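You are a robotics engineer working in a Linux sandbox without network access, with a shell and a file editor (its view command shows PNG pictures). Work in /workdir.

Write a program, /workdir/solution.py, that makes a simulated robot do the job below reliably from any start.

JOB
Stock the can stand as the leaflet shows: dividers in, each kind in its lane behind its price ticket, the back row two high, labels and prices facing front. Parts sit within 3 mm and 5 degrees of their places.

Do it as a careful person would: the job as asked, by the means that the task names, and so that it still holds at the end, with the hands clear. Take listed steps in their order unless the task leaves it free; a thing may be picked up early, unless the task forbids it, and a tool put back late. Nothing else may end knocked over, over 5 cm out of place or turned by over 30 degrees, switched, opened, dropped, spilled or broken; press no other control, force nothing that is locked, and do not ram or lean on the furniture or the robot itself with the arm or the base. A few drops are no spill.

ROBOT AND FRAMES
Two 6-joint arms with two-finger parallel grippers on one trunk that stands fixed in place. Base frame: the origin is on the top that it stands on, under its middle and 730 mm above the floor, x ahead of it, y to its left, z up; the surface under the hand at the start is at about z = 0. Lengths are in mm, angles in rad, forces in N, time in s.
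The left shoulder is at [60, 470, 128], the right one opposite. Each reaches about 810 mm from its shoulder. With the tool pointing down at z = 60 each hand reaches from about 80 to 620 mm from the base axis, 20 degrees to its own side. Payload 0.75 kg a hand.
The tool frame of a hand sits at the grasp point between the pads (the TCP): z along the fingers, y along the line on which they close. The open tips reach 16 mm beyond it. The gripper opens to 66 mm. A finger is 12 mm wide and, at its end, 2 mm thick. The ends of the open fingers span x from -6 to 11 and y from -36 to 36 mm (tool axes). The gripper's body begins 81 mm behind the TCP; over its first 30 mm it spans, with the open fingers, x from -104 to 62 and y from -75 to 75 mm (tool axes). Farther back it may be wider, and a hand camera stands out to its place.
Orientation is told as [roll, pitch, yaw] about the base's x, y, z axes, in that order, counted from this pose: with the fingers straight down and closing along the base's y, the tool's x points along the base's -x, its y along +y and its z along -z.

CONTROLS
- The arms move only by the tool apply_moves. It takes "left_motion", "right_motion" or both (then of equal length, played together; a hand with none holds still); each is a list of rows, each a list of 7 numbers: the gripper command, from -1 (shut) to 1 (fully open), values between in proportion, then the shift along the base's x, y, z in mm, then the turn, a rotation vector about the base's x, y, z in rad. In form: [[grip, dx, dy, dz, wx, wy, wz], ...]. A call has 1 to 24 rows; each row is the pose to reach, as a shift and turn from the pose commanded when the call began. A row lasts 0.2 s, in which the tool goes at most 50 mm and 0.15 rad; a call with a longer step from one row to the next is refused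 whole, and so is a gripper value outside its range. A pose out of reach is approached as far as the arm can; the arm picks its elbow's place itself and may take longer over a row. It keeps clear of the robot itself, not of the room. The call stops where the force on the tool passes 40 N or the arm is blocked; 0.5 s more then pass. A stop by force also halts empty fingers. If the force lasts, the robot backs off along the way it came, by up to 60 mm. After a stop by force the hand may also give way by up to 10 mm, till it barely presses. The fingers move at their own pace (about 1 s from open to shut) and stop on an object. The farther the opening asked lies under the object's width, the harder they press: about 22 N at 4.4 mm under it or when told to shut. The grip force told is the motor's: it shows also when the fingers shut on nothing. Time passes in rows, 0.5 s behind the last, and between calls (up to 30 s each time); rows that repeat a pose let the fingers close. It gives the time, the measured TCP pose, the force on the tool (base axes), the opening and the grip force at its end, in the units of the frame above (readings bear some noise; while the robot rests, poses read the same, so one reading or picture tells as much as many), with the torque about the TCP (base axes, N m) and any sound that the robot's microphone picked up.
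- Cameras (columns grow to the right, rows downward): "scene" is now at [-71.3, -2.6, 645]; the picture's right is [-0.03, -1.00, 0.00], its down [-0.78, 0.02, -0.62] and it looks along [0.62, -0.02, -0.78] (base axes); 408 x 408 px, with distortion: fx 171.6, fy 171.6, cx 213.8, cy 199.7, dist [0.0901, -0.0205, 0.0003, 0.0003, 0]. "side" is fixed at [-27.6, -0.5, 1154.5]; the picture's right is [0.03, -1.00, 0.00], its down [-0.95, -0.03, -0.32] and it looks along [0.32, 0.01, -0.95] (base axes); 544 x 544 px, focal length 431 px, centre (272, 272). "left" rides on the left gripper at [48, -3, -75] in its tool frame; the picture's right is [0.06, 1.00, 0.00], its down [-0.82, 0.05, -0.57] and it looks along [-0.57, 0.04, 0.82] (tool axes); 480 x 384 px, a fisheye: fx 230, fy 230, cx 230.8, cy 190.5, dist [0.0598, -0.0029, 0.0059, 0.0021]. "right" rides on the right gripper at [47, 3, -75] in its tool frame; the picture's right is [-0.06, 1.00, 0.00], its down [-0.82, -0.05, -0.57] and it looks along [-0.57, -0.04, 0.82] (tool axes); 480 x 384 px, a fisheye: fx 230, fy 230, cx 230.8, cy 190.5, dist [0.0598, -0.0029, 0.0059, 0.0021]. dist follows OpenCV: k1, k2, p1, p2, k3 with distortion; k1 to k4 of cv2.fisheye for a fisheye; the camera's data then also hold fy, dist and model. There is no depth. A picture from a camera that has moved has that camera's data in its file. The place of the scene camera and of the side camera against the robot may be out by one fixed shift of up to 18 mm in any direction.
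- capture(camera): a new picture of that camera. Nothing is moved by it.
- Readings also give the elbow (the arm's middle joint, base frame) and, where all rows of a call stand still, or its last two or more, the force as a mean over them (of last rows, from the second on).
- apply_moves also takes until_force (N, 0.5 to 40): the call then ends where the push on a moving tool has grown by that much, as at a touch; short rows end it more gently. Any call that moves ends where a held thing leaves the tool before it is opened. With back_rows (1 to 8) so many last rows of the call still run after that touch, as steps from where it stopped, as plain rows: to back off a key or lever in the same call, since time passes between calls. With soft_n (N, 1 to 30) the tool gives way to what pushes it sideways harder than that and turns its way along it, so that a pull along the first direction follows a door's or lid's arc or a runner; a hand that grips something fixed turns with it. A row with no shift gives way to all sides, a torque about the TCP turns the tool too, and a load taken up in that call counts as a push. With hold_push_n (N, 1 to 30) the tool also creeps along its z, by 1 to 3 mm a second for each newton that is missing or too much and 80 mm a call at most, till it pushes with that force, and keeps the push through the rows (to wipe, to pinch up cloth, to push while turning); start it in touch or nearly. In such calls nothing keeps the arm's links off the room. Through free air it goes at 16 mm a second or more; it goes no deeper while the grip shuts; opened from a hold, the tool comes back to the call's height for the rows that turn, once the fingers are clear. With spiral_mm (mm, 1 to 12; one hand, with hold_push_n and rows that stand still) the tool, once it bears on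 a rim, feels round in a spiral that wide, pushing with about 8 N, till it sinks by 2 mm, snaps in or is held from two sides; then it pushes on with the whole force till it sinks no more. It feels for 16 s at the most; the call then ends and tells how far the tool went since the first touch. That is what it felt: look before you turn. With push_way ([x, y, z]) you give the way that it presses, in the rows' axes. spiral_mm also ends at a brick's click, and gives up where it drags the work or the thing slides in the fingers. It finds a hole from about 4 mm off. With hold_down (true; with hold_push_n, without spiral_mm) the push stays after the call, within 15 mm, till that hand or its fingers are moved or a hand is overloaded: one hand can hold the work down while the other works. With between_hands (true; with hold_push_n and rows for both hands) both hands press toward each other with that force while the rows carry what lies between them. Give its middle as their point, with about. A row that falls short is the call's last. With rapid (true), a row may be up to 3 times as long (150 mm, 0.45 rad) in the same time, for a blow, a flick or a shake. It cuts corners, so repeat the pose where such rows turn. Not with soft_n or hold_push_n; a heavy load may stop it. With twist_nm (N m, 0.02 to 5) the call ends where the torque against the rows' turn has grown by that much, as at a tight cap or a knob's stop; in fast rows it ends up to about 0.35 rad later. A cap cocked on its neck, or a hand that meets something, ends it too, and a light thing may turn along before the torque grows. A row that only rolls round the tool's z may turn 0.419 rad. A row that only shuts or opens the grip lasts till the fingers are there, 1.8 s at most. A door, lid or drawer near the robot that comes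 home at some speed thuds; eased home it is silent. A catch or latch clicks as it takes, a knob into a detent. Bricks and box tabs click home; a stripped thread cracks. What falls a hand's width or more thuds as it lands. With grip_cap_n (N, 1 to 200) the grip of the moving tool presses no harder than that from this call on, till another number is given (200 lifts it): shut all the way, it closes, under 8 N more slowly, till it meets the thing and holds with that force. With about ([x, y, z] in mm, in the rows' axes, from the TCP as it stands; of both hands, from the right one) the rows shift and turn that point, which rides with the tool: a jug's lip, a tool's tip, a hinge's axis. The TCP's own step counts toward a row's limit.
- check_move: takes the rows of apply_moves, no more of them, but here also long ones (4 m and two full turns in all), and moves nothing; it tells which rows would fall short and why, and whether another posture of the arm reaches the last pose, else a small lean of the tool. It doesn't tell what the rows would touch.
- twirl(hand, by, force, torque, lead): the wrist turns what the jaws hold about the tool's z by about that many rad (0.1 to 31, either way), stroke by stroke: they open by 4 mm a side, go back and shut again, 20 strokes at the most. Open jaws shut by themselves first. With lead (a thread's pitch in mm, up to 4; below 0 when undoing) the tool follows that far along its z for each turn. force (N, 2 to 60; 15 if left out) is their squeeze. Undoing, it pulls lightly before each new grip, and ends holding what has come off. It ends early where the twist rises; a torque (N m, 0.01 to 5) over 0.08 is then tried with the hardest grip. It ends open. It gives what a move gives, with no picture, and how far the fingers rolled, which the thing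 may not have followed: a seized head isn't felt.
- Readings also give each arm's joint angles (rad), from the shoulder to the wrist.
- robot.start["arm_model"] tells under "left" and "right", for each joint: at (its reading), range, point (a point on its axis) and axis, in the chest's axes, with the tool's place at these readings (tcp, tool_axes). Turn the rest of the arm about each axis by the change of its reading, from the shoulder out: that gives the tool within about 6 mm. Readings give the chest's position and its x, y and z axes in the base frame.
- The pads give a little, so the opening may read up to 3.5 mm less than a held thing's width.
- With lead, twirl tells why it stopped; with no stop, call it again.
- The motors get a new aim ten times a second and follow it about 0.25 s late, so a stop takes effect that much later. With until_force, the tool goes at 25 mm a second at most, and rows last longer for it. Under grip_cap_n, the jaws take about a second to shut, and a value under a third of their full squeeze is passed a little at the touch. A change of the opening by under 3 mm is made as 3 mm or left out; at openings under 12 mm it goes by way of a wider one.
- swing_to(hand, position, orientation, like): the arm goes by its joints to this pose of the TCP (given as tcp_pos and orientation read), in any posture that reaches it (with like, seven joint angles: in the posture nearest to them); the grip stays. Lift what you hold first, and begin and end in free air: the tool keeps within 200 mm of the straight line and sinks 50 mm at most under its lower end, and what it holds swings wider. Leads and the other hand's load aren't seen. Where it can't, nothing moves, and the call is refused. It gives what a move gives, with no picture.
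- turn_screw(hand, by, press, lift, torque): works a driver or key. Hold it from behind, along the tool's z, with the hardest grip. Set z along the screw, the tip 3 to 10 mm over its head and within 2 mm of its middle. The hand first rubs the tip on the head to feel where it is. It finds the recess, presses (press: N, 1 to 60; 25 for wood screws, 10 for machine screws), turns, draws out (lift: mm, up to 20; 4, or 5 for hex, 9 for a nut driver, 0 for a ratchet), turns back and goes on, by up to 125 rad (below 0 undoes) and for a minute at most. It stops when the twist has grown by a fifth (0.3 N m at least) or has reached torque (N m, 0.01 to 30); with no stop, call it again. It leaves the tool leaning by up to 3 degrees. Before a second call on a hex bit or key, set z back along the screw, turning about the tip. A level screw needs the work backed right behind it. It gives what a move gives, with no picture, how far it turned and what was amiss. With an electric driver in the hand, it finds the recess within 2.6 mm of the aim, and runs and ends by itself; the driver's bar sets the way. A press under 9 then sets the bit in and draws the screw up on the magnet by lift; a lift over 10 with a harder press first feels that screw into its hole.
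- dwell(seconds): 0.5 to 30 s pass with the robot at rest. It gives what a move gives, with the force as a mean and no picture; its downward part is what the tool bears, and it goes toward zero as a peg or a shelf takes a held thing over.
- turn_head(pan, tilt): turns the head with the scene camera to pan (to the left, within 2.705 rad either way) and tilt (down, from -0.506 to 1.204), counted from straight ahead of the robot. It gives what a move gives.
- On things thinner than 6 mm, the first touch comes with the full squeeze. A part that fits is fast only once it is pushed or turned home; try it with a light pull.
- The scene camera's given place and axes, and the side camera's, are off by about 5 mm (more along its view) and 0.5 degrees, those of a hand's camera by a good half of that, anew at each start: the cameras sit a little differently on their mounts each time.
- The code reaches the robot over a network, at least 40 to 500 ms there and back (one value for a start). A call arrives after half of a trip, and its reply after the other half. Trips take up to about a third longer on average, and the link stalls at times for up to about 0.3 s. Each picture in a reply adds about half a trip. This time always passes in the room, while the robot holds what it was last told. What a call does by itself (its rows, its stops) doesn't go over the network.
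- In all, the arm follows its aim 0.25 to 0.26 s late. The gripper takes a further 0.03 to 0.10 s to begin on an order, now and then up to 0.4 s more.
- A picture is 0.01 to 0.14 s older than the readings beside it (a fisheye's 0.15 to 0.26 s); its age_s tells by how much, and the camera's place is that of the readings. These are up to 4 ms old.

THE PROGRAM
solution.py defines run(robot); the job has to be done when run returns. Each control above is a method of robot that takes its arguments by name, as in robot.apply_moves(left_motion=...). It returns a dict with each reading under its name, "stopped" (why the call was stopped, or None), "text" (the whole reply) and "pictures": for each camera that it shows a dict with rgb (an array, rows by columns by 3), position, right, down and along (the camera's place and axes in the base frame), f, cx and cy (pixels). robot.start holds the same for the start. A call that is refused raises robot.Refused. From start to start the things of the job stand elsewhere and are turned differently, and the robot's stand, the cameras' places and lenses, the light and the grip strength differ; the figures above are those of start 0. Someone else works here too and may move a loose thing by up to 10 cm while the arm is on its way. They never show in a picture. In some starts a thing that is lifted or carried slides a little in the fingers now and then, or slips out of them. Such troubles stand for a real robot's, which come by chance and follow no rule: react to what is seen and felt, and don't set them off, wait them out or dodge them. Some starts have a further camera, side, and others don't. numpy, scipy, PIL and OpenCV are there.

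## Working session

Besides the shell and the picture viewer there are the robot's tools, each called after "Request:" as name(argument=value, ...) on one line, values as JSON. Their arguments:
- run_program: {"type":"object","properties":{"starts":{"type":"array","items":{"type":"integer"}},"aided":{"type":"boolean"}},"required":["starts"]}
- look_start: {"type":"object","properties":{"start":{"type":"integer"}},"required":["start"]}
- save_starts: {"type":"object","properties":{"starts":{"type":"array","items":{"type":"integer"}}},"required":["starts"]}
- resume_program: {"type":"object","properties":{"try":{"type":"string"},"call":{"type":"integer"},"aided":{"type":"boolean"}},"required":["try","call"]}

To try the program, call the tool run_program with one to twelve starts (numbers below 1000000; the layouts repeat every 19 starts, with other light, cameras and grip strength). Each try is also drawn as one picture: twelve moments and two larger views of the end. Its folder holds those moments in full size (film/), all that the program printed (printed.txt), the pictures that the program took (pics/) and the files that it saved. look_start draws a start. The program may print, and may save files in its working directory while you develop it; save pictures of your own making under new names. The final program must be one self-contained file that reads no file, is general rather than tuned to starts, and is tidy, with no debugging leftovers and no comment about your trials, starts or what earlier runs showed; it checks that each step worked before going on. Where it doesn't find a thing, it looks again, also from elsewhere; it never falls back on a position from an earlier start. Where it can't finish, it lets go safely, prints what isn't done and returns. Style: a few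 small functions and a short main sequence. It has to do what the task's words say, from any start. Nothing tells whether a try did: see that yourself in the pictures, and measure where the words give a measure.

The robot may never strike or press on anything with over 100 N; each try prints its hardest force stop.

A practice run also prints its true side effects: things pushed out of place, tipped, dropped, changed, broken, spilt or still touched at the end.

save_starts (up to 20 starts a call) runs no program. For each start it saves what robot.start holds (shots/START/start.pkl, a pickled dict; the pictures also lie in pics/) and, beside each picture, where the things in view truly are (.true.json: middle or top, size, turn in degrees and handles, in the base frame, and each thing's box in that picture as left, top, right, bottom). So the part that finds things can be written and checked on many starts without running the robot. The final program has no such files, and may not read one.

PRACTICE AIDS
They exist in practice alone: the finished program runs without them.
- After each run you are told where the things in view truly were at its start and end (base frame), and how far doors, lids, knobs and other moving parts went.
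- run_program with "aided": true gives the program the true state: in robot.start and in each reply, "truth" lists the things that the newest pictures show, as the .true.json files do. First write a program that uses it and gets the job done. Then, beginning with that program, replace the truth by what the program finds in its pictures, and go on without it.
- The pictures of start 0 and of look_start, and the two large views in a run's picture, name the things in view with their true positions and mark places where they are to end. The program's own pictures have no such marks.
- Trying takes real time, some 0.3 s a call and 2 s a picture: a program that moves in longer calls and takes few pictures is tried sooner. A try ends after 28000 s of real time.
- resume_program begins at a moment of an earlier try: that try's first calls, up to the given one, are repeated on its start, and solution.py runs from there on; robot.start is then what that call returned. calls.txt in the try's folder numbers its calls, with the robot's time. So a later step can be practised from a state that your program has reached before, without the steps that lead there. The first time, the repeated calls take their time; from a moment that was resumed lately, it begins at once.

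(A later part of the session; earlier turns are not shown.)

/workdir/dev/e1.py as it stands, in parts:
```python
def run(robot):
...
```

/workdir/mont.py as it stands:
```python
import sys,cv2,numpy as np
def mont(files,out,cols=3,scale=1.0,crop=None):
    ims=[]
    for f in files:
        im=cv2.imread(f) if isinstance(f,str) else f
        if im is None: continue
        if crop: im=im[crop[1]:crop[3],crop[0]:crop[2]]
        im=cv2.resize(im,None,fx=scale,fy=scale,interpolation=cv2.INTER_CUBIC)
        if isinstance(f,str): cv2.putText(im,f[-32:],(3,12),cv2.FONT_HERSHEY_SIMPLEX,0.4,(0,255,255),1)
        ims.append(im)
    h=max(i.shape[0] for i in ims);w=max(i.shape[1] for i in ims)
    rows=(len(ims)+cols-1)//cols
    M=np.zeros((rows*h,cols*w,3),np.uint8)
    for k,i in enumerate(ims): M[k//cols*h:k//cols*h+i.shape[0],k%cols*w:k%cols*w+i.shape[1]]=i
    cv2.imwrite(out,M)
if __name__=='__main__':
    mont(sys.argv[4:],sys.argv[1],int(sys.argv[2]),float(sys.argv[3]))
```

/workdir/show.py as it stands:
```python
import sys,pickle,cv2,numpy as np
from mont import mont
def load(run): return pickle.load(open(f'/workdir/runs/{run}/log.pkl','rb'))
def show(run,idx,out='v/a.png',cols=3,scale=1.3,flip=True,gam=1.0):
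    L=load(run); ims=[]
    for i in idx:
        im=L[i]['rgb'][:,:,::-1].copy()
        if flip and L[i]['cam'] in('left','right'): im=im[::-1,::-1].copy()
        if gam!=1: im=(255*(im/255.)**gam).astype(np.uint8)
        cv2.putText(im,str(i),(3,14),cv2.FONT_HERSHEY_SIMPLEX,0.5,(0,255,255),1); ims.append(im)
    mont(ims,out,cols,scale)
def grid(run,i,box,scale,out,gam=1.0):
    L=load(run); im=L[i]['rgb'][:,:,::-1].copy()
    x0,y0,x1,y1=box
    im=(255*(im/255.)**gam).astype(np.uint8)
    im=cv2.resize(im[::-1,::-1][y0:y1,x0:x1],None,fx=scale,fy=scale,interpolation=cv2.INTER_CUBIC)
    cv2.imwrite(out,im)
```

View /workdir/v/a.png

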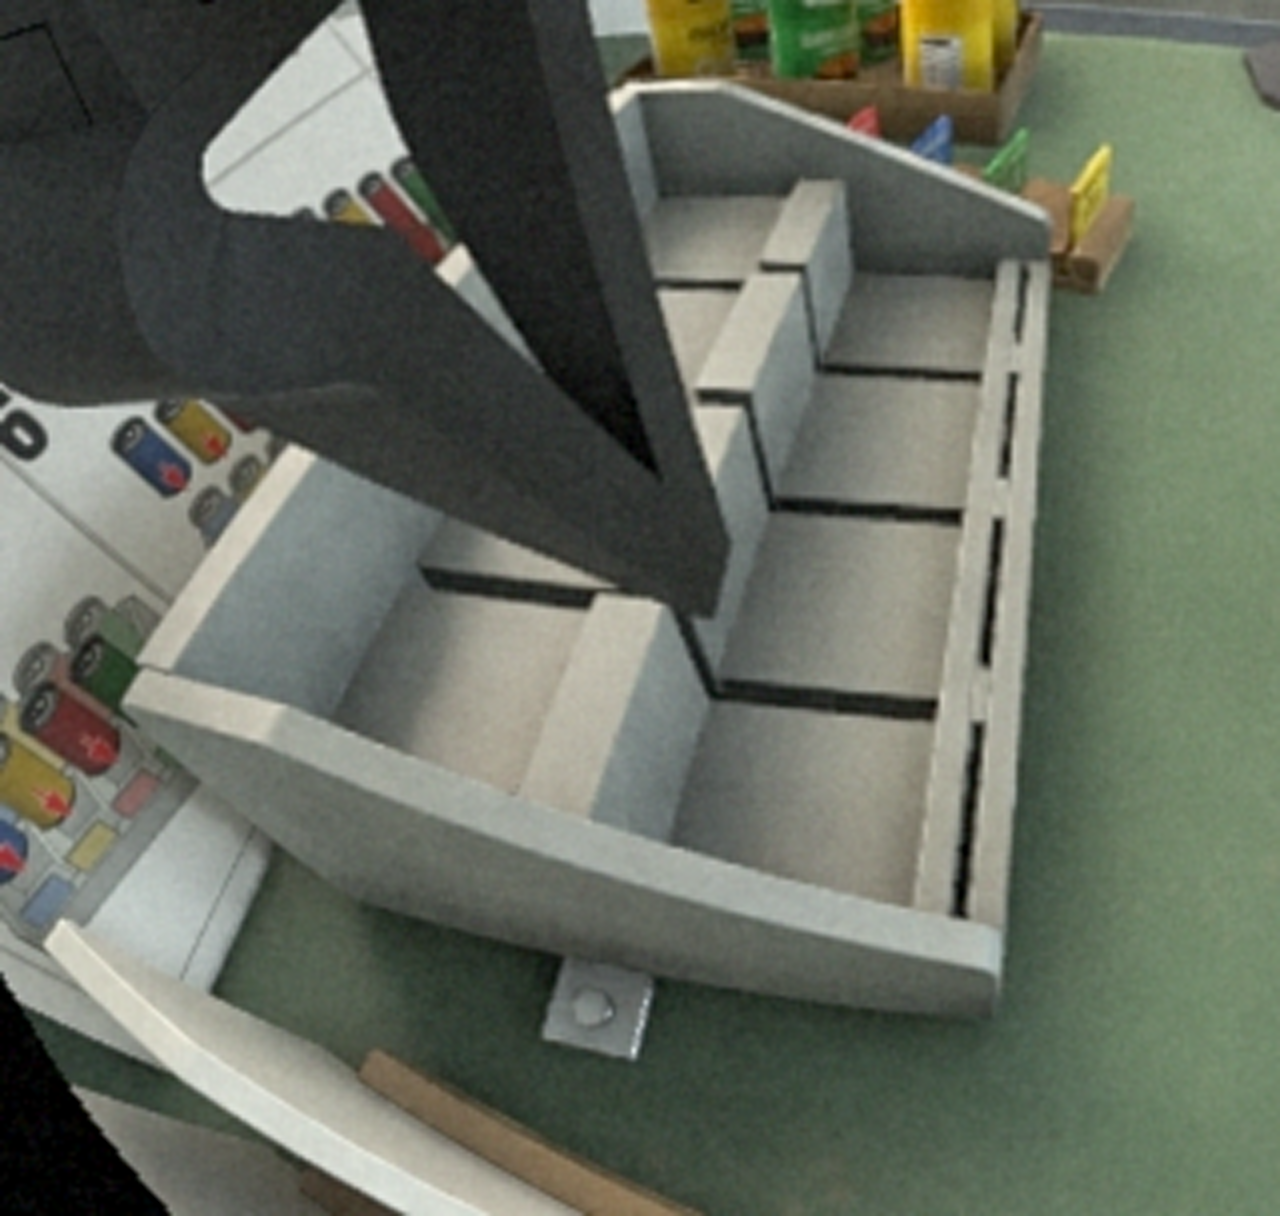

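View /workdir/v/b.png

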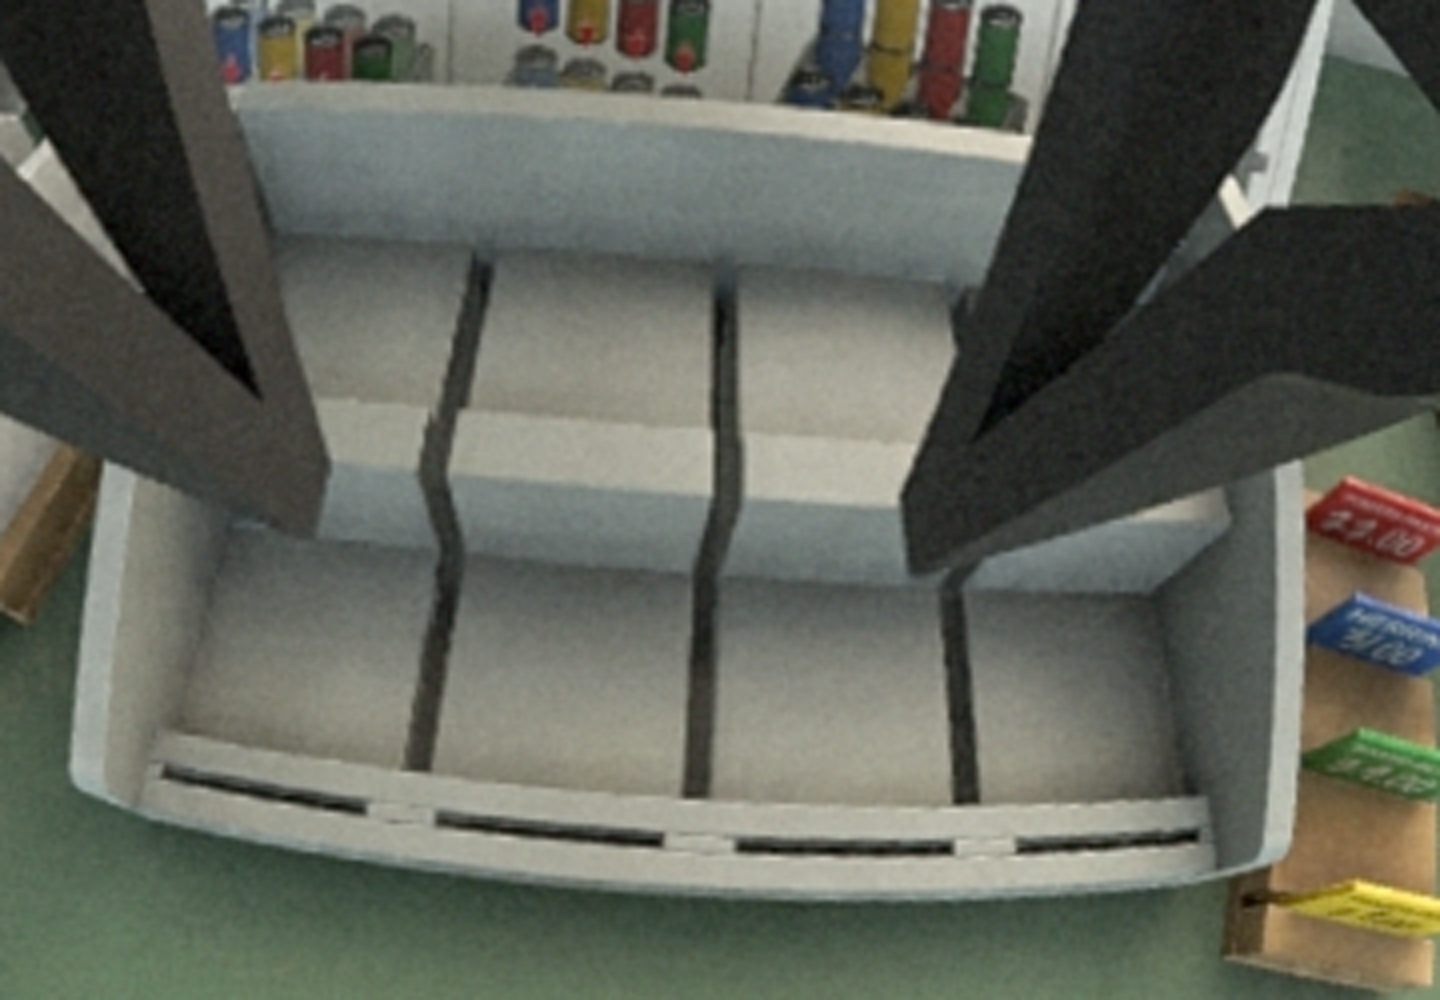

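View /workdir/v/c.png

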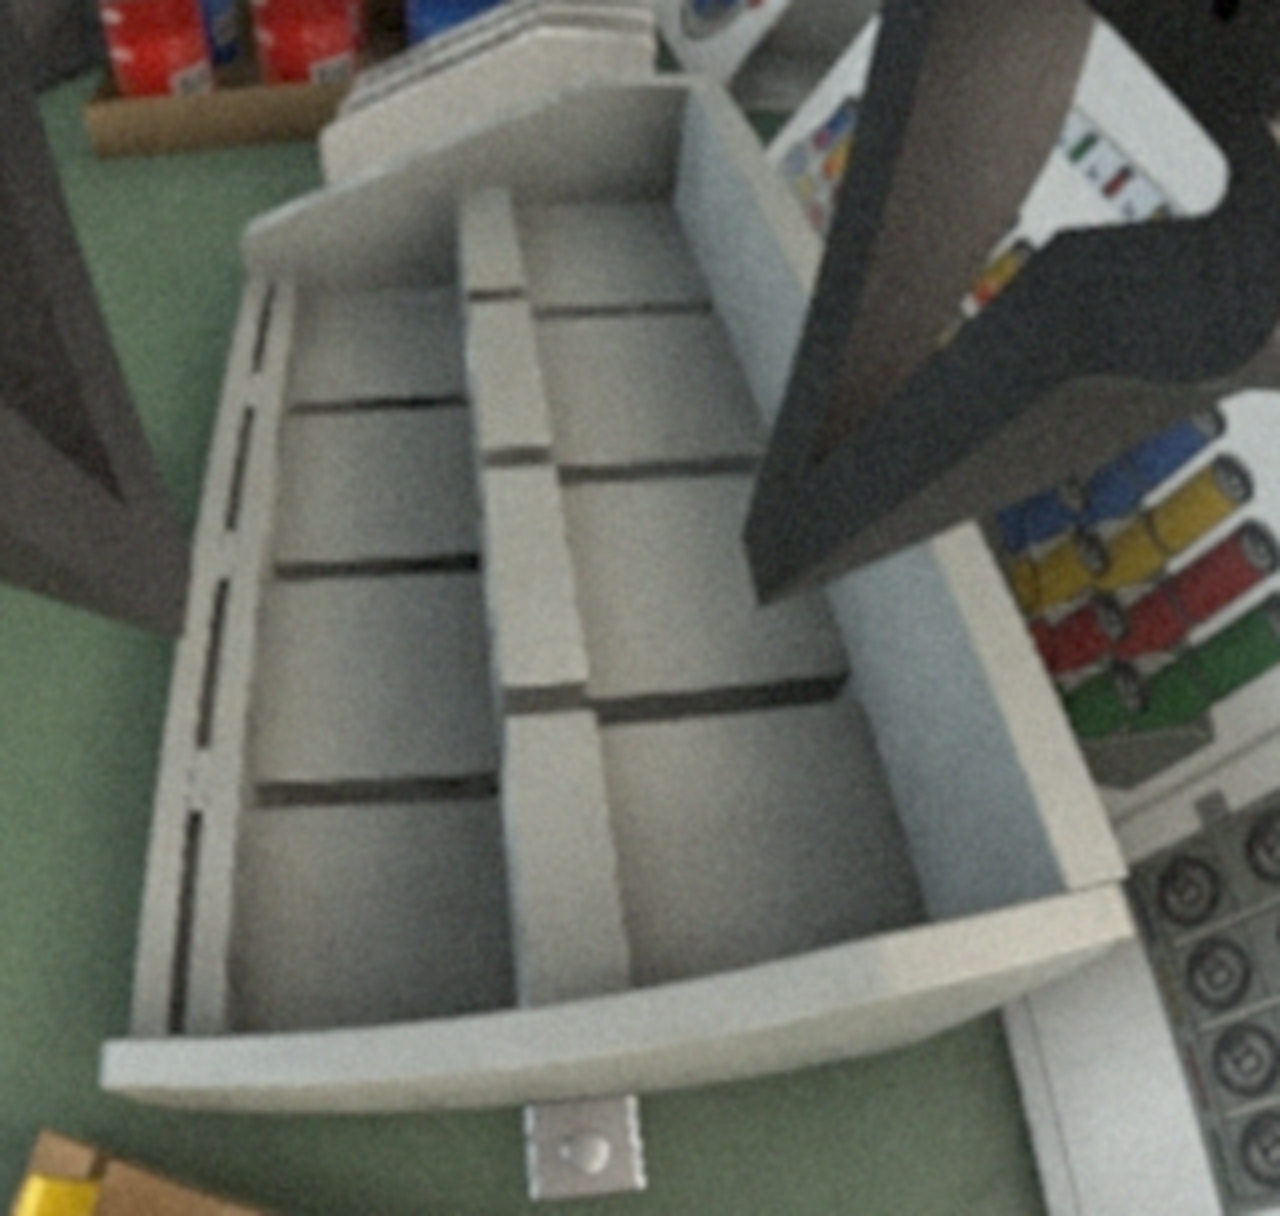

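View /workdir/v/d.png

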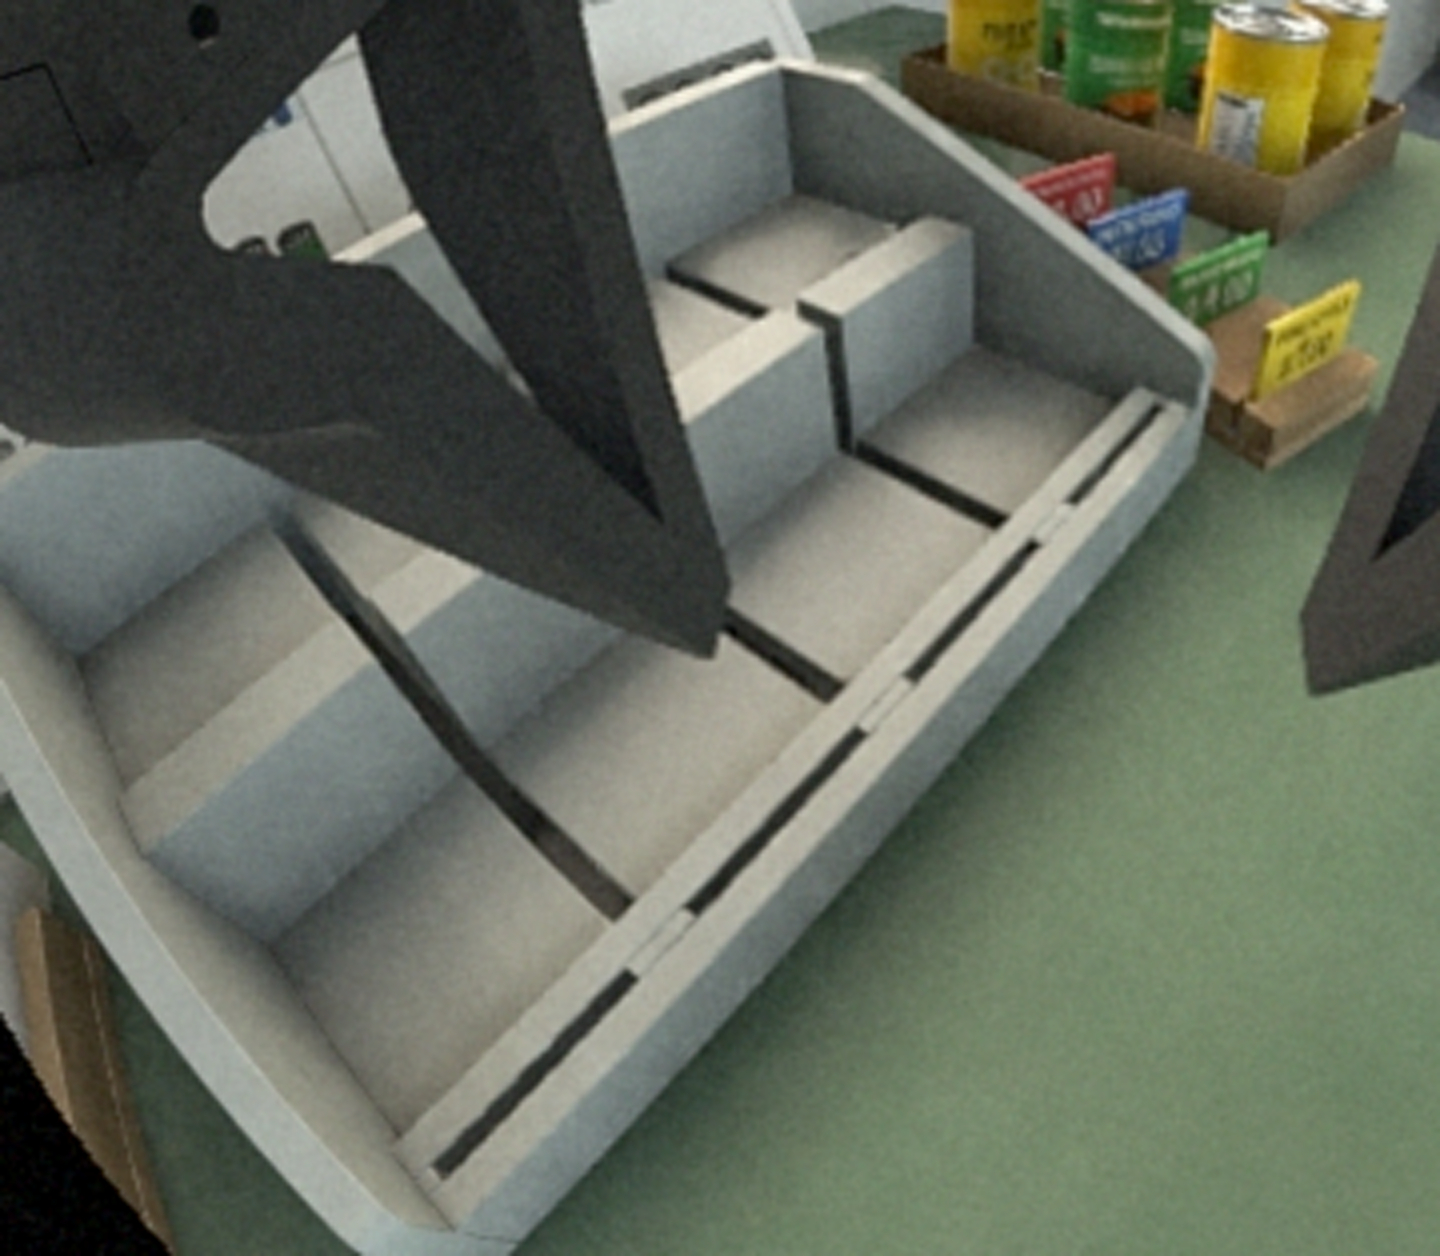

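```bash
cd /workdir; cat > geo.py <<'E'
import numpy as np, cv2, pickle
from scipy.spatial.transform import Rotation as Rot
np.set_printoptions(precision=2,suppress=True,linewidth=170)
def rot(v): return Rot.from_rotvec(v).as_matrix()
def rotvec(R): return Rot.from_matrix(R).as_rotvec()
def rz(a): return rot([0,0,a])
def cam_pose(p):
    R=np.stack([p['right'],p['down'],p['along']],1); u,s,v=np.linalg.svd(R)
    return np.array(p['position'],float),u@v
def proj(p,X):
    x,y,z=X[...,0],X[...,1],X[...,2]
    k=p.get('dist',[0]*5)
    if p.get('model')=='fisheye':
        r=np.hypot(x,y)+1e-9; t=np.arctan2(r,z); t2=t*t
        s=t*(1+t2*(k[0]+t2*(k[1]+t2*(k[2]+t2*k[3]))))/r
        a,b=x*s,y*s
    else:
        a,b=x/z,y/z; r2=a*a+b*b; s=1+r2*(k[0]+r2*(k[1]+r2*k[4]))
        a,b=a*s+2*k[2]*a*b+k[3]*(r2+2*a*a),b*s+k[2]*(r2+2*b*b)+2*k[3]*a*b
    return np.stack([p['f']*a+p['cx']-.5,p.get('fy',p['f'])*b+p['cy']-.5],-1)
E
cat > ba0.py <<'E'
from geo import *
from show import load
from scipy.optimize import least_squares
L=load('003_start0')
P0=dict(Lx=16,Hl=22,sx=8,tl=25.5,Hf=12,Rx0=76,Rx1=92,Hr=50,Hb=40,Bx0=157,Bx1=167,Hw=95,Wi=125,Wo=135,Sx0=0,Sx1=130,Hs0=35,P=64,sw=7)
names=list(P0)
obs={
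10:((0,70),"""Rx0,Wi,Hf 268 942;Rx0,Wi,Hr 148 853;Rx1,Wi,Hr 120 803;Bx0,Wi,Hb 78 655;Lx,Wi,Hl 397 1143;0,Wi,Hl 447 1222;Rx0,-Wi,Hf 975 345;Rx0,-Wi,Hr 972 229;Rx1,-Wi,Hr 932 216;Bx0,-Wi,Hb 793 193;Bx0,-Wi,Hw 782 70;Lx,-Wi,Hl 1140 388;0,-Wi,Hl 1187 407;Rx0,-P-sw/2,Hr 842 318;Rx0,-P-sw/2,Hf 857 445;Rx1,-P-sw/2,Hr 800 300;Bx0,-P-sw/2,Hb 668 268;sx,1.5*P+tl,Hl 440 1170;sx,1.5*P-tl,Hl 633 975;sx,.5*P+tl,Hl 695 910;sx,.5*P-tl,Hl 862 731;sx,-.5*P+tl,Hl 910 680;sx,-.5*P-tl,Hl 1035 543;sx,-1.5*P+tl,Hl 1070 503;sx,-1.5*P-tl,Hl 1160 406"""),
11:((0,80),"""Bx0,-Wi,Hw 638 95;Bx0,-Wi,Hb 660 195;Rx1,-Wi,Hr 800 180;Rx0,-Wi,Hr 843 181;Rx0,-Wi,Hf 853 272;Lx,-Wi,Hl 1000 261;0,-Wi,Hl 1047 263;sx,-1.5*P-tl,Hl 1023 263;sx,-1.5*P+tl,Hl 1018 343;sx,-.5*P-tl,Hl 1013 373;sx,-.5*P+tl,Hl 1003 478;sx,.5*P-tl,Hl 997 519;sx,.5*P+tl,Hl 985 665;sx,1.5*P-tl,Hl 979 718;Bx1,Wo,Hw 122 706;Sx1,Wo,Hw 265 743;Sx1,Wi,Hw 285 708;Sx0,Wo,Hs0 998 968;Sx0,Wo,0 995 1015;Sx0,Wi,Hs0 1002 927;Bx0,P-sw/2,Hb 420 565;Rx0,P-sw/2,Hf 720 680;Rx0,P+sw/2,Hf 712 700;Rx0,-sw/2,Hr 750 395;Rx1,-sw/2,Hr 697 387;Rx0,-sw/2,Hf 778 497"""),
19:((130,80),"""Bx0,Wi,Hw 690 88;Bx0,Wi,Hb 672 200;Rx1,Wi,Hr 508 188;Rx0,Wi,Hr 460 195;Lx,Wi,Hl 297 279;0,Wi,Hl 250 280;Bx1,-Wo,Hw 1135 937;Sx1,-Wo,Hw 885 988;Sx0,-Wo,Hs0 102 1085;Sx0,-Wi,Hs0 103 1043;Bx0,-Wi,Hw 1065 890;Bx1,-Wi,Hw 1125 877;Rx0,-P+sw/2,Hr 503 690;Rx1,-P+sw/2,Hr 585 682;Bx0,-P+sw/2,Hb 850 675;sx,1.5*P+tl,Hl 270 283;sx,1.5*P-tl,Hl 257 372;sx,.5*P+tl,Hl 248 408;sx,.5*P-tl,Hl 230 532;sx,-.5*P+tl,Hl 223 578;sx,-.5*P-tl,Hl 203 748;sx,-1.5*P+tl,Hl 194 811"""),
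6:((100,100),"""sx,1.5*P+tl,Hl 162 770;sx,1.5*P-tl,Hl 367 807;sx,.5*P+tl,Hl 437 820;sx,.5*P-tl,Hl 663 840;sx,-.5*P+tl,Hl 735 846;sx,-.5*P-tl,Hl 953 848;sx,-1.5*P+tl,Hl 1015 846;sx,-1.5*P-tl,Hl 1198 835;Lx,-Wi,Hl 1205 797;Rx0,-Wi,Hf 1152 590;Rx0,-Wi,Hr 1230 522;Bx0,P,Hb 485 255;Rx0,P,Hr 433 472;Rx0,P,Hf 453 552;Bx0,0,Hb 725 268;Rx0,0,Hr 727 495;Rx0,0,Hf 708 572;Sx0,Wo,Hs0 72 775;Sx0,-Wo,Hs0 1290 850""")}
O={}
for i,(b,s) in obs.items():
    e=[t.split() for t in s.split(';')]
    uv=np.array([[479-(b[0]+(float(t[1])+.5)/4-.5),383-(b[1]+(float(t[2])+.5)/4-.5)] for t in e])
    O[i]=(compile('['+','.join('('+t[0]+')' for t in e)+']','','eval'),uv)
n=len(names)
def res(x):
    P=dict(zip(names,x[:n])); S=x[n:n+3]; out=[]
    for j,(i,(c,uv)) in enumerate(O.items()):
        d=x[n+3+6*j:n+9+6*j]; p,R=cam_pose(L[i]); p=p+d[:3]; R=rot(d[3:])@R
        X=np.array(eval(c,dict(P)),float)@rz(S[2]).T+[S[0],S[1],0]
        out+=[(proj(L[i],(X-p)@R)-uv).ravel(),d[:3]/6,d[3:]/.1]
    return np.concatenate(out)
x0=np.r_[list(P0.values()),330,-10,0,np.zeros(24)]
r=least_squares(res,x0,loss='soft_l1')
print({k:round(float(v),1) for k,v in zip(names,r.x)}); print(r.x[n:n+2],np.degrees(r.x[n+2]))
for j,i in enumerate(O): d=r.x[n+3+6*j:n+9+6*j]; print(i,d[:3],np.degrees(d[3:]))
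print(np.sqrt(np.mean(r.fun**2)))
E
python3 ba0.py
```

```text
{'Lx': 17.6, 'Hl': 26.9, 'sx': 7.9, 'tl': 25.7, 'Hf': 18.3, 'Rx0': 79.6, 'Rx1': 96.2, 'Hr': 61.1, 'Hb': 54.7, 'Bx0': 157.8, 'Bx1': 168.4, 'Hw': 101.2, 'Wi': 131.9, 'Wo': 140.4, 'Sx0': -0.8, 'Sx1': 125.5, 'Hs0': 45.3, 'P': 67.9, 'sw': 6.7}
[302.62 -26.6 ] -0.35450160802168473
10 [ 0.01  1.82 -2.42] [-1.11 -0.97  1.11]
11 [ 1.22 -0.23 -1.39] [-0.82 -1.44  1.05]
19 [ 2.18 -2.82  2.56] [-1.52 -0.64 -0.69]
6 [-3.88  1.05 -2.35] [-0.79 -1.86  0.96]
0.4975776342656274
```

```bash
cd /workdir
cat > vis.py <<'E'
import numpy as np, cv2
from scipy.spatial.transform import Rotation
np.set_printoptions(precision=2,suppress=True,linewidth=170)

def pose(shift=(0,0,0), turn=(0,0,0)):
    T=np.eye(4); T[:3,:3]=Rotation.from_rotvec(turn).as_matrix(); T[:3,3]=shift
    return T
def flat(x,y,z=0.,yaw=0.): return pose((x,y,z),(0,0,yaw))
def inv(T):
    I=np.eye(4); I[:3,:3]=T[:3,:3].T; I[:3,3]=-T[:3,:3].T@T[:3,3]
    return I
def carry(T,X): return np.asarray(X,float)@T[:3,:3].T+T[:3,3]
def turn_of(T): return Rotation.from_matrix(T[:3,:3]).as_rotvec()
def six(T): return np.r_[T[:3,3],turn_of(T)]
def yaw_of(T): return np.arctan2(T[1,0]-T[0,1],T[0,0]+T[1,1])

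class Shape:
    def __init__(s): s.solids=[]; s.pts=np.zeros((0,3)); s.dirs=np.zeros((0,3)); s.dark=np.zeros((0,3))
    def prism(s,prof,y0,y1):
        P=np.array(prof,float); d=np.roll(P,-1,0)-P
        n=np.stack([d[:,1],0*d[:,0],-d[:,0]],1); n/=np.linalg.norm(n,axis=1)[:,None]
        off=n[:,0]*P[:,0]+n[:,2]*P[:,1]
        s.solids.append(np.vstack([np.c_[n,off],[0,1,0,max(y0,y1)],[0,-1,0,-min(y0,y1)]]))
    def box(s,x0,x1,y0,y1,z0,z1): s.prism([(x0,z0),(x1,z0),(x1,z1),(x0,z1)],y0,y1)
    def line(s,*corners,dark=(0,0,0),step=4.,n=None):
        for a,b in zip(corners,corners[1:]):
            a,b=np.array(a,float),np.array(b,float); l=np.linalg.norm(b-a)
            k=n or max(2,int(l/step))
            s.pts=np.vstack([s.pts,a+np.outer((np.arange(k)+1)/(k+1),b-a)])
            s.dirs=np.vstack([s.dirs,np.tile((b-a)/l,(k,1))]); s.dark=np.vstack([s.dark,np.tile(dark,(k,1))])
    def edges(s,eye): return s.pts,s.dirs,s.dark
    def hides(s,eye,X,grow=-0.3):
        hit=np.zeros(len(X),bool); ray=X-eye
        for planes in s.solids:
            rate=ray@planes[:,:3].T; room=planes[:,3]+grow-planes[:,:3]@eye
            t=room/np.where(np.abs(rate)<1e-9,1e-9,rate)
            enter=np.where(rate<=-1e-9,t,0).max(1); leave=np.where(rate>-1e-9,t,1).min(1)
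            hit|=np.maximum(enter,0)<np.minimum(leave,1)
        return hit

class View:
    def __init__(s,pic):
        s.pic=pic; s.rgb=pic['rgb']; s.h,s.w=s.rgb.shape[:2]
        u,_,v=np.linalg.svd(np.stack([pic['right'],pic['down'],pic['along']],1))
        s.told=np.eye(4); s.told[:3,:3]=u@v; s.told[:3,3]=pic['position']; s.T=s.told
        s.k=np.r_[pic.get('dist',[]),np.zeros(5)]; s.fish=pic.get('model')=='fisheye'
        s.f=np.array([pic['f'],pic.get('fy',pic['f'])]); s.c=np.array([pic['cx'],pic['cy']])-.5
        L=np.log(cv2.GaussianBlur(s.rgb.astype(np.float32),(0,0),0.7)+40)
        s.img=np.dstack([L.mean(2),.7*(L[...,0]-L[...,1]),.7*(L[...,2]-(L[...,0]+L[...,1])/2)])
    def px(s,X):
        x,y,z=X[...,0],X[...,1],X[...,2]; k=s.k
        r=np.hypot(x,y)+1e-9
        if s.fish:
            t=np.arctan2(r,z); q=t*t; d=t*(1+q*(k[0]+q*(k[1]+q*(k[2]+q*k[3]))))
        else:
            t=np.minimum(r/np.maximum(z,1e-3),1.9); q=t*t; d=t*(1+q*(k[0]+q*k[1]))
        return np.stack([x,y],-1)*(d/r)[...,None]*s.f+s.c
    def inside(s,uv,m=4):
        ok=(uv[...,0]>m)&(uv[...,0]<s.w-1-m)&(uv[...,1]>m)&(uv[...,1]<s.h-1-m)
        return ok&(np.linalg.norm(uv-s.c,axis=-1)<(250 if s.fish else 1e3))
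    def sample(s,uv,img=None):
        uv=uv.astype(np.float32)
        return cv2.remap(s.img if img is None else img,uv[...,0],uv[...,1],cv2.INTER_LINEAR,borderMode=cv2.BORDER_REPLICATE)

def visible(view,shape,T,others):
    """edge samples of shape (T: shape->camera) that are in view. others: (shape,T,grow)"""
    eye=inv(T)[:3,3]; P,Dr,K=shape.edges(eye)
    ok=view.inside(view.px(carry(T,P)))
    P,Dr,K=P[ok],Dr[ok],K[ok]
    ok=~shape.hides(eye,P); 
    for o,To,g in others:
        I=inv(To); ok[ok]=~o.hides(I[:3,3],carry(I@T,P[ok]),g)
    return P[ok],Dr[ok],K[ok]

def normals(view,T,P,Dr,K):
    uv=view.px(carry(T,P)); t=view.px(carry(T,P+.2*Dr))-uv
    ln=np.linalg.norm(t,axis=1)+1e-9; t/=ln[:,None]; n=np.stack([-t[:,1],t[:,0]],1)
    sg=np.sign(np.round(np.sum((view.px(carry(T,P+.2*K))-uv)*n,1),9))
    return uv,t,n,sg,ln*5

def peaks(view,uv,t,n,sg,R):
    s=np.arange(-R-2,R+3,dtype=float)
    line=uv[:,None]+s[None,:,None]*n[:,None]
    prof=sum(view.sample(line+k*t[:,None]) for k in(-1.5,0,1.5))/3
    d=(prof[:,2:]-prof[:,:-2])/2
    g=np.where(sg[:,None]==0,np.linalg.norm(d,axis=2),np.maximum(-sg[:,None]*d[...,0],0))
    a,b,c=g[:,:-2],g[:,1:-1],g[:,2:]
    top=(b>a)&(b>=c)
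    at=s[2:-2]+np.where(top,.5*(a-c)/np.minimum(a-2*b+c,-1e-9),0)
    return at,top*b**2/(b**2+0.03**2)

def fit(view,shape,T0,sig,others=(),reach=(10,4,3),start=None):
    """T0 shape->camera; sig: prior information matrix (6x6) on the correction in shape's frame"""
    info=np.diag(1/np.square(sig)) if np.ndim(sig)==1 else sig
    T=T0 if start is None else start
    for R in reach:
        P,Dr,K=visible(view,shape,T,others)
        if len(P)<5: return T0,0.,np.zeros((6,6)),None
        uv,t,n,sg,sc=normals(view,T,P,Dr,K)
        at,w=peaks(view,uv,t,n,sg,R)
        J=np.stack([np.sum((view.px(carry(T@pose(e[:3],e[3:]),P))-uv)*n,1)/e.sum() for e in np.diag([.1]*3+[1e-3]*3)],1)
        off=six(inv(T0)@T); d=np.zeros(6); dens=np.minimum(1,sc*4/4)
        for s in np.geomspace(R/2,max(R/6,.6),6):
            r=w*np.exp(-.5*((at-(J@d)[:,None])/s)**2); tot=r.sum(1); r/=(tot+.15)[:,None]
            W=r.sum(1)*dens/(4*s*s); y=(r*at).sum(1)/(r.sum(1)+1e-9)
            H=J.T@(J*W[:,None])
            d=np.linalg.solve(H+info,J.T@(W*y)-info@off)
        T=T@pose(d[:3],d[3:])
    return T,float(np.sum(np.minimum(tot,1)*dens)/dens.sum()),H,(P,n,y-J@d,r.sum(1),uv+n*(J@d)[:,None])

SP=dict(Lx=17.6,Hl=26.9,sx0=5.9,sx1=9.9,tl=25.7,Hf=18.3,Rx0=79.6,Rx1=96.2,Hr=61.1,Hb=54.7,Bx0=157.8,Bx1=168.4,Hw=101.2,Wi=131.9,Wo=140.4,Sx0=-.8,Sx1=125.5,Hs0=45.3,P=67.9,sw=6.7)
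def make_stand(p,n=None):
    g=type('P',(),p); S=Shape()
    ln=lambda *c,**k:S.line(*c,n=n,**k)
    S.box(0,g.Lx,-g.Wi,g.Wi,0,g.Hl); S.box(g.Bx0,g.Bx1,-g.Wi,g.Wi,0,g.Hw)
    for x,z in[(0,0),(0,g.Hl),(g.Lx,g.Hl),(g.Bx0,g.Hw),(g.Bx1,g.Hw)]:
        for k in range(4): ln((x,g.Wi*(k/2-1),z),(x,g.Wi*(k/2-.5),z))
    steps=[(g.Lx,g.Hf),(g.Rx0,g.Hf),(g.Rx0,g.Hr),(g.Rx1,g.Hr),(g.Rx1,g.Hb),(g.Bx0,g.Hb)]
    for i in range(4):
        c=(1.5-i)*g.P; y1=g.Wi if i==0 else c+g.P/2-g.sw/2; y0=-g.Wi if i==3 else c-g.P/2+g.sw/2
        S.box(g.Lx,g.Rx0,y0,y1,0,g.Hf); S.box(g.Rx0,g.Rx1,y0,y1,0,g.Hr); S.box(g.Rx1,g.Bx0,y0,y1,0,g.Hb)
        for x,z in steps[1:4]+steps[5:]: ln((x,y0,z),(x,y1,z))
        for y,d in((y0,-(i<3)),(y1,int(i>0))):
            ln(*[(x,y,z) for x,z in steps[:4]],dark=(0,d,0)); ln(*[(x,y,z) for x,z in steps[4:]],dark=(0,d,0))
        for x,d in((g.sx0,1),(g.sx1,-1)): ln((x,c-g.tl,g.Hl),(x,c+g.tl,g.Hl),dark=(d,0,0))
        for d in(-1,1): S.line(((g.sx0*.7+g.sx1*.3),c+d*g.tl,g.Hl),((g.sx0*.3+g.sx1*.7),c+d*g.tl,g.Hl),dark=(0,-d,0),n=1)
    wall=[(g.Sx0,0),(g.Bx1,0),(g.Bx1,g.Hw),(g.Sx1,g.Hw),(g.Sx0,g.Hs0)]
    for s in(-1,1):
        S.prism(wall,s*g.Wi,s*g.Wo)
        ln(*[(x,s*g.Wo,z) for x,z in wall+wall[:1]])
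        ln((g.Bx0,s*g.Wi,g.Hb),(g.Bx0,s*g.Wi,g.Hw),*[(x,s*g.Wi,z) for x,z in wall[3:]],(g.Sx0,s*g.Wi,g.Hl))
    return S

def draw(view,items,scale=3,others=(),flip=None):
    im=cv2.resize(view.rgb[:,:,::-1],None,fx=scale,fy=scale,interpolation=cv2.INTER_CUBIC)
    for shape,T,col in items:
        P,_,_=visible(view,shape,T,[o for o in others if o[0] is not shape or o[1] is not T])
        for u in view.px(carry(T,P)): cv2.circle(im,tuple(np.round(((u+.5)*scale-.5)*4).astype(int)),5,col,-1,cv2.LINE_AA,2)
    return im[::-1,::-1].copy() if (view.fish if flip is None else flip) else im
E
cat > t1.py <<'E'
from vis import *
from show import load
from mont import mont
import time
L=load('003_start0'); S=make_stand(SP); TS=flat(302.6,-26.6,0,np.radians(-.35))
ims=[]
for i in [3,4,5,6,7,8,9,10,11,14,16,17,18,19,20]:
    v=View(L[i]); t=time.time()
    C=pose(turn=np.radians([-1,-1.2,1 if L[i]['cam']=='left' else -.7]))@v.told; C[:3,3]=v.told[:3,3]
    T0=inv(C)@TS
    T,q,H,_=fit(v,S,T0,[10,10,10,.05,.05,.05],reach=(12,8,4,3))
    C=TS@inv(T); print(i,'%.2f'%q,C[:3,3]-v.told[:3,3],np.degrees(turn_of(C@inv(v.told))),'%.2f'%(time.time()-t))
    ims.append(draw(v,[(S,T,(0,0,255))],2))
mont(ims[2:6]+ims[10:12],'v/a.png',2,.85)
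E
python3 t1.py
```

```text
3 0.45 [-1.23  1.13 -6.67] [-1.32 -1.95  1.03] 0.02
4 0.53 [ 0.7  -0.17 -5.78] [-1.27 -1.51  0.91] 0.03
5 0.50 [ 0.09  3.04 -5.12] [-1.32 -1.26  0.79] 0.03
6 0.47 [-0.77  3.36 -3.13] [-1.35 -1.11  0.83] 0.02
7 0.43 [-0.13  2.73 -3.15] [-1.13 -1.12  0.78] 0.03
8 0.66 [-2.49  0.62 -1.89] [-1.51 -1.11  0.65] 0.01
9 0.40 [ 0.56  1.98 -4.31] [-1.52 -0.91  0.62] 0.02
10 0.45 [ 1.17  2.41 -4.77] [-1.35 -1.04  0.79] 0.02
11 0.55 [ 0.25 -0.23 -4.45] [-1.22 -1.61  1.21] 0.02
14 0.31 [-0.75  2.22 -3.89] [-1.59 -1.37 -0.7 ] 0.02
16 0.50 [ 1.79 -0.27  1.6 ] [-1.68 -0.58 -0.51] 0.02
17 0.44 [0.88 1.65 0.32] [-1.83 -0.96 -1.07] 0.02
18 0.48 [-0.95 -1.34  2.57] [-1.74 -1.51 -1.22] 0.02
19 0.55 [ 0.6  -2.67  1.22] [-1.4  -0.95 -0.74] 0.02
20 0.23 [ 2.54 17.97  0.08] [-6.08 -0.51 -5.35] 0.01
```

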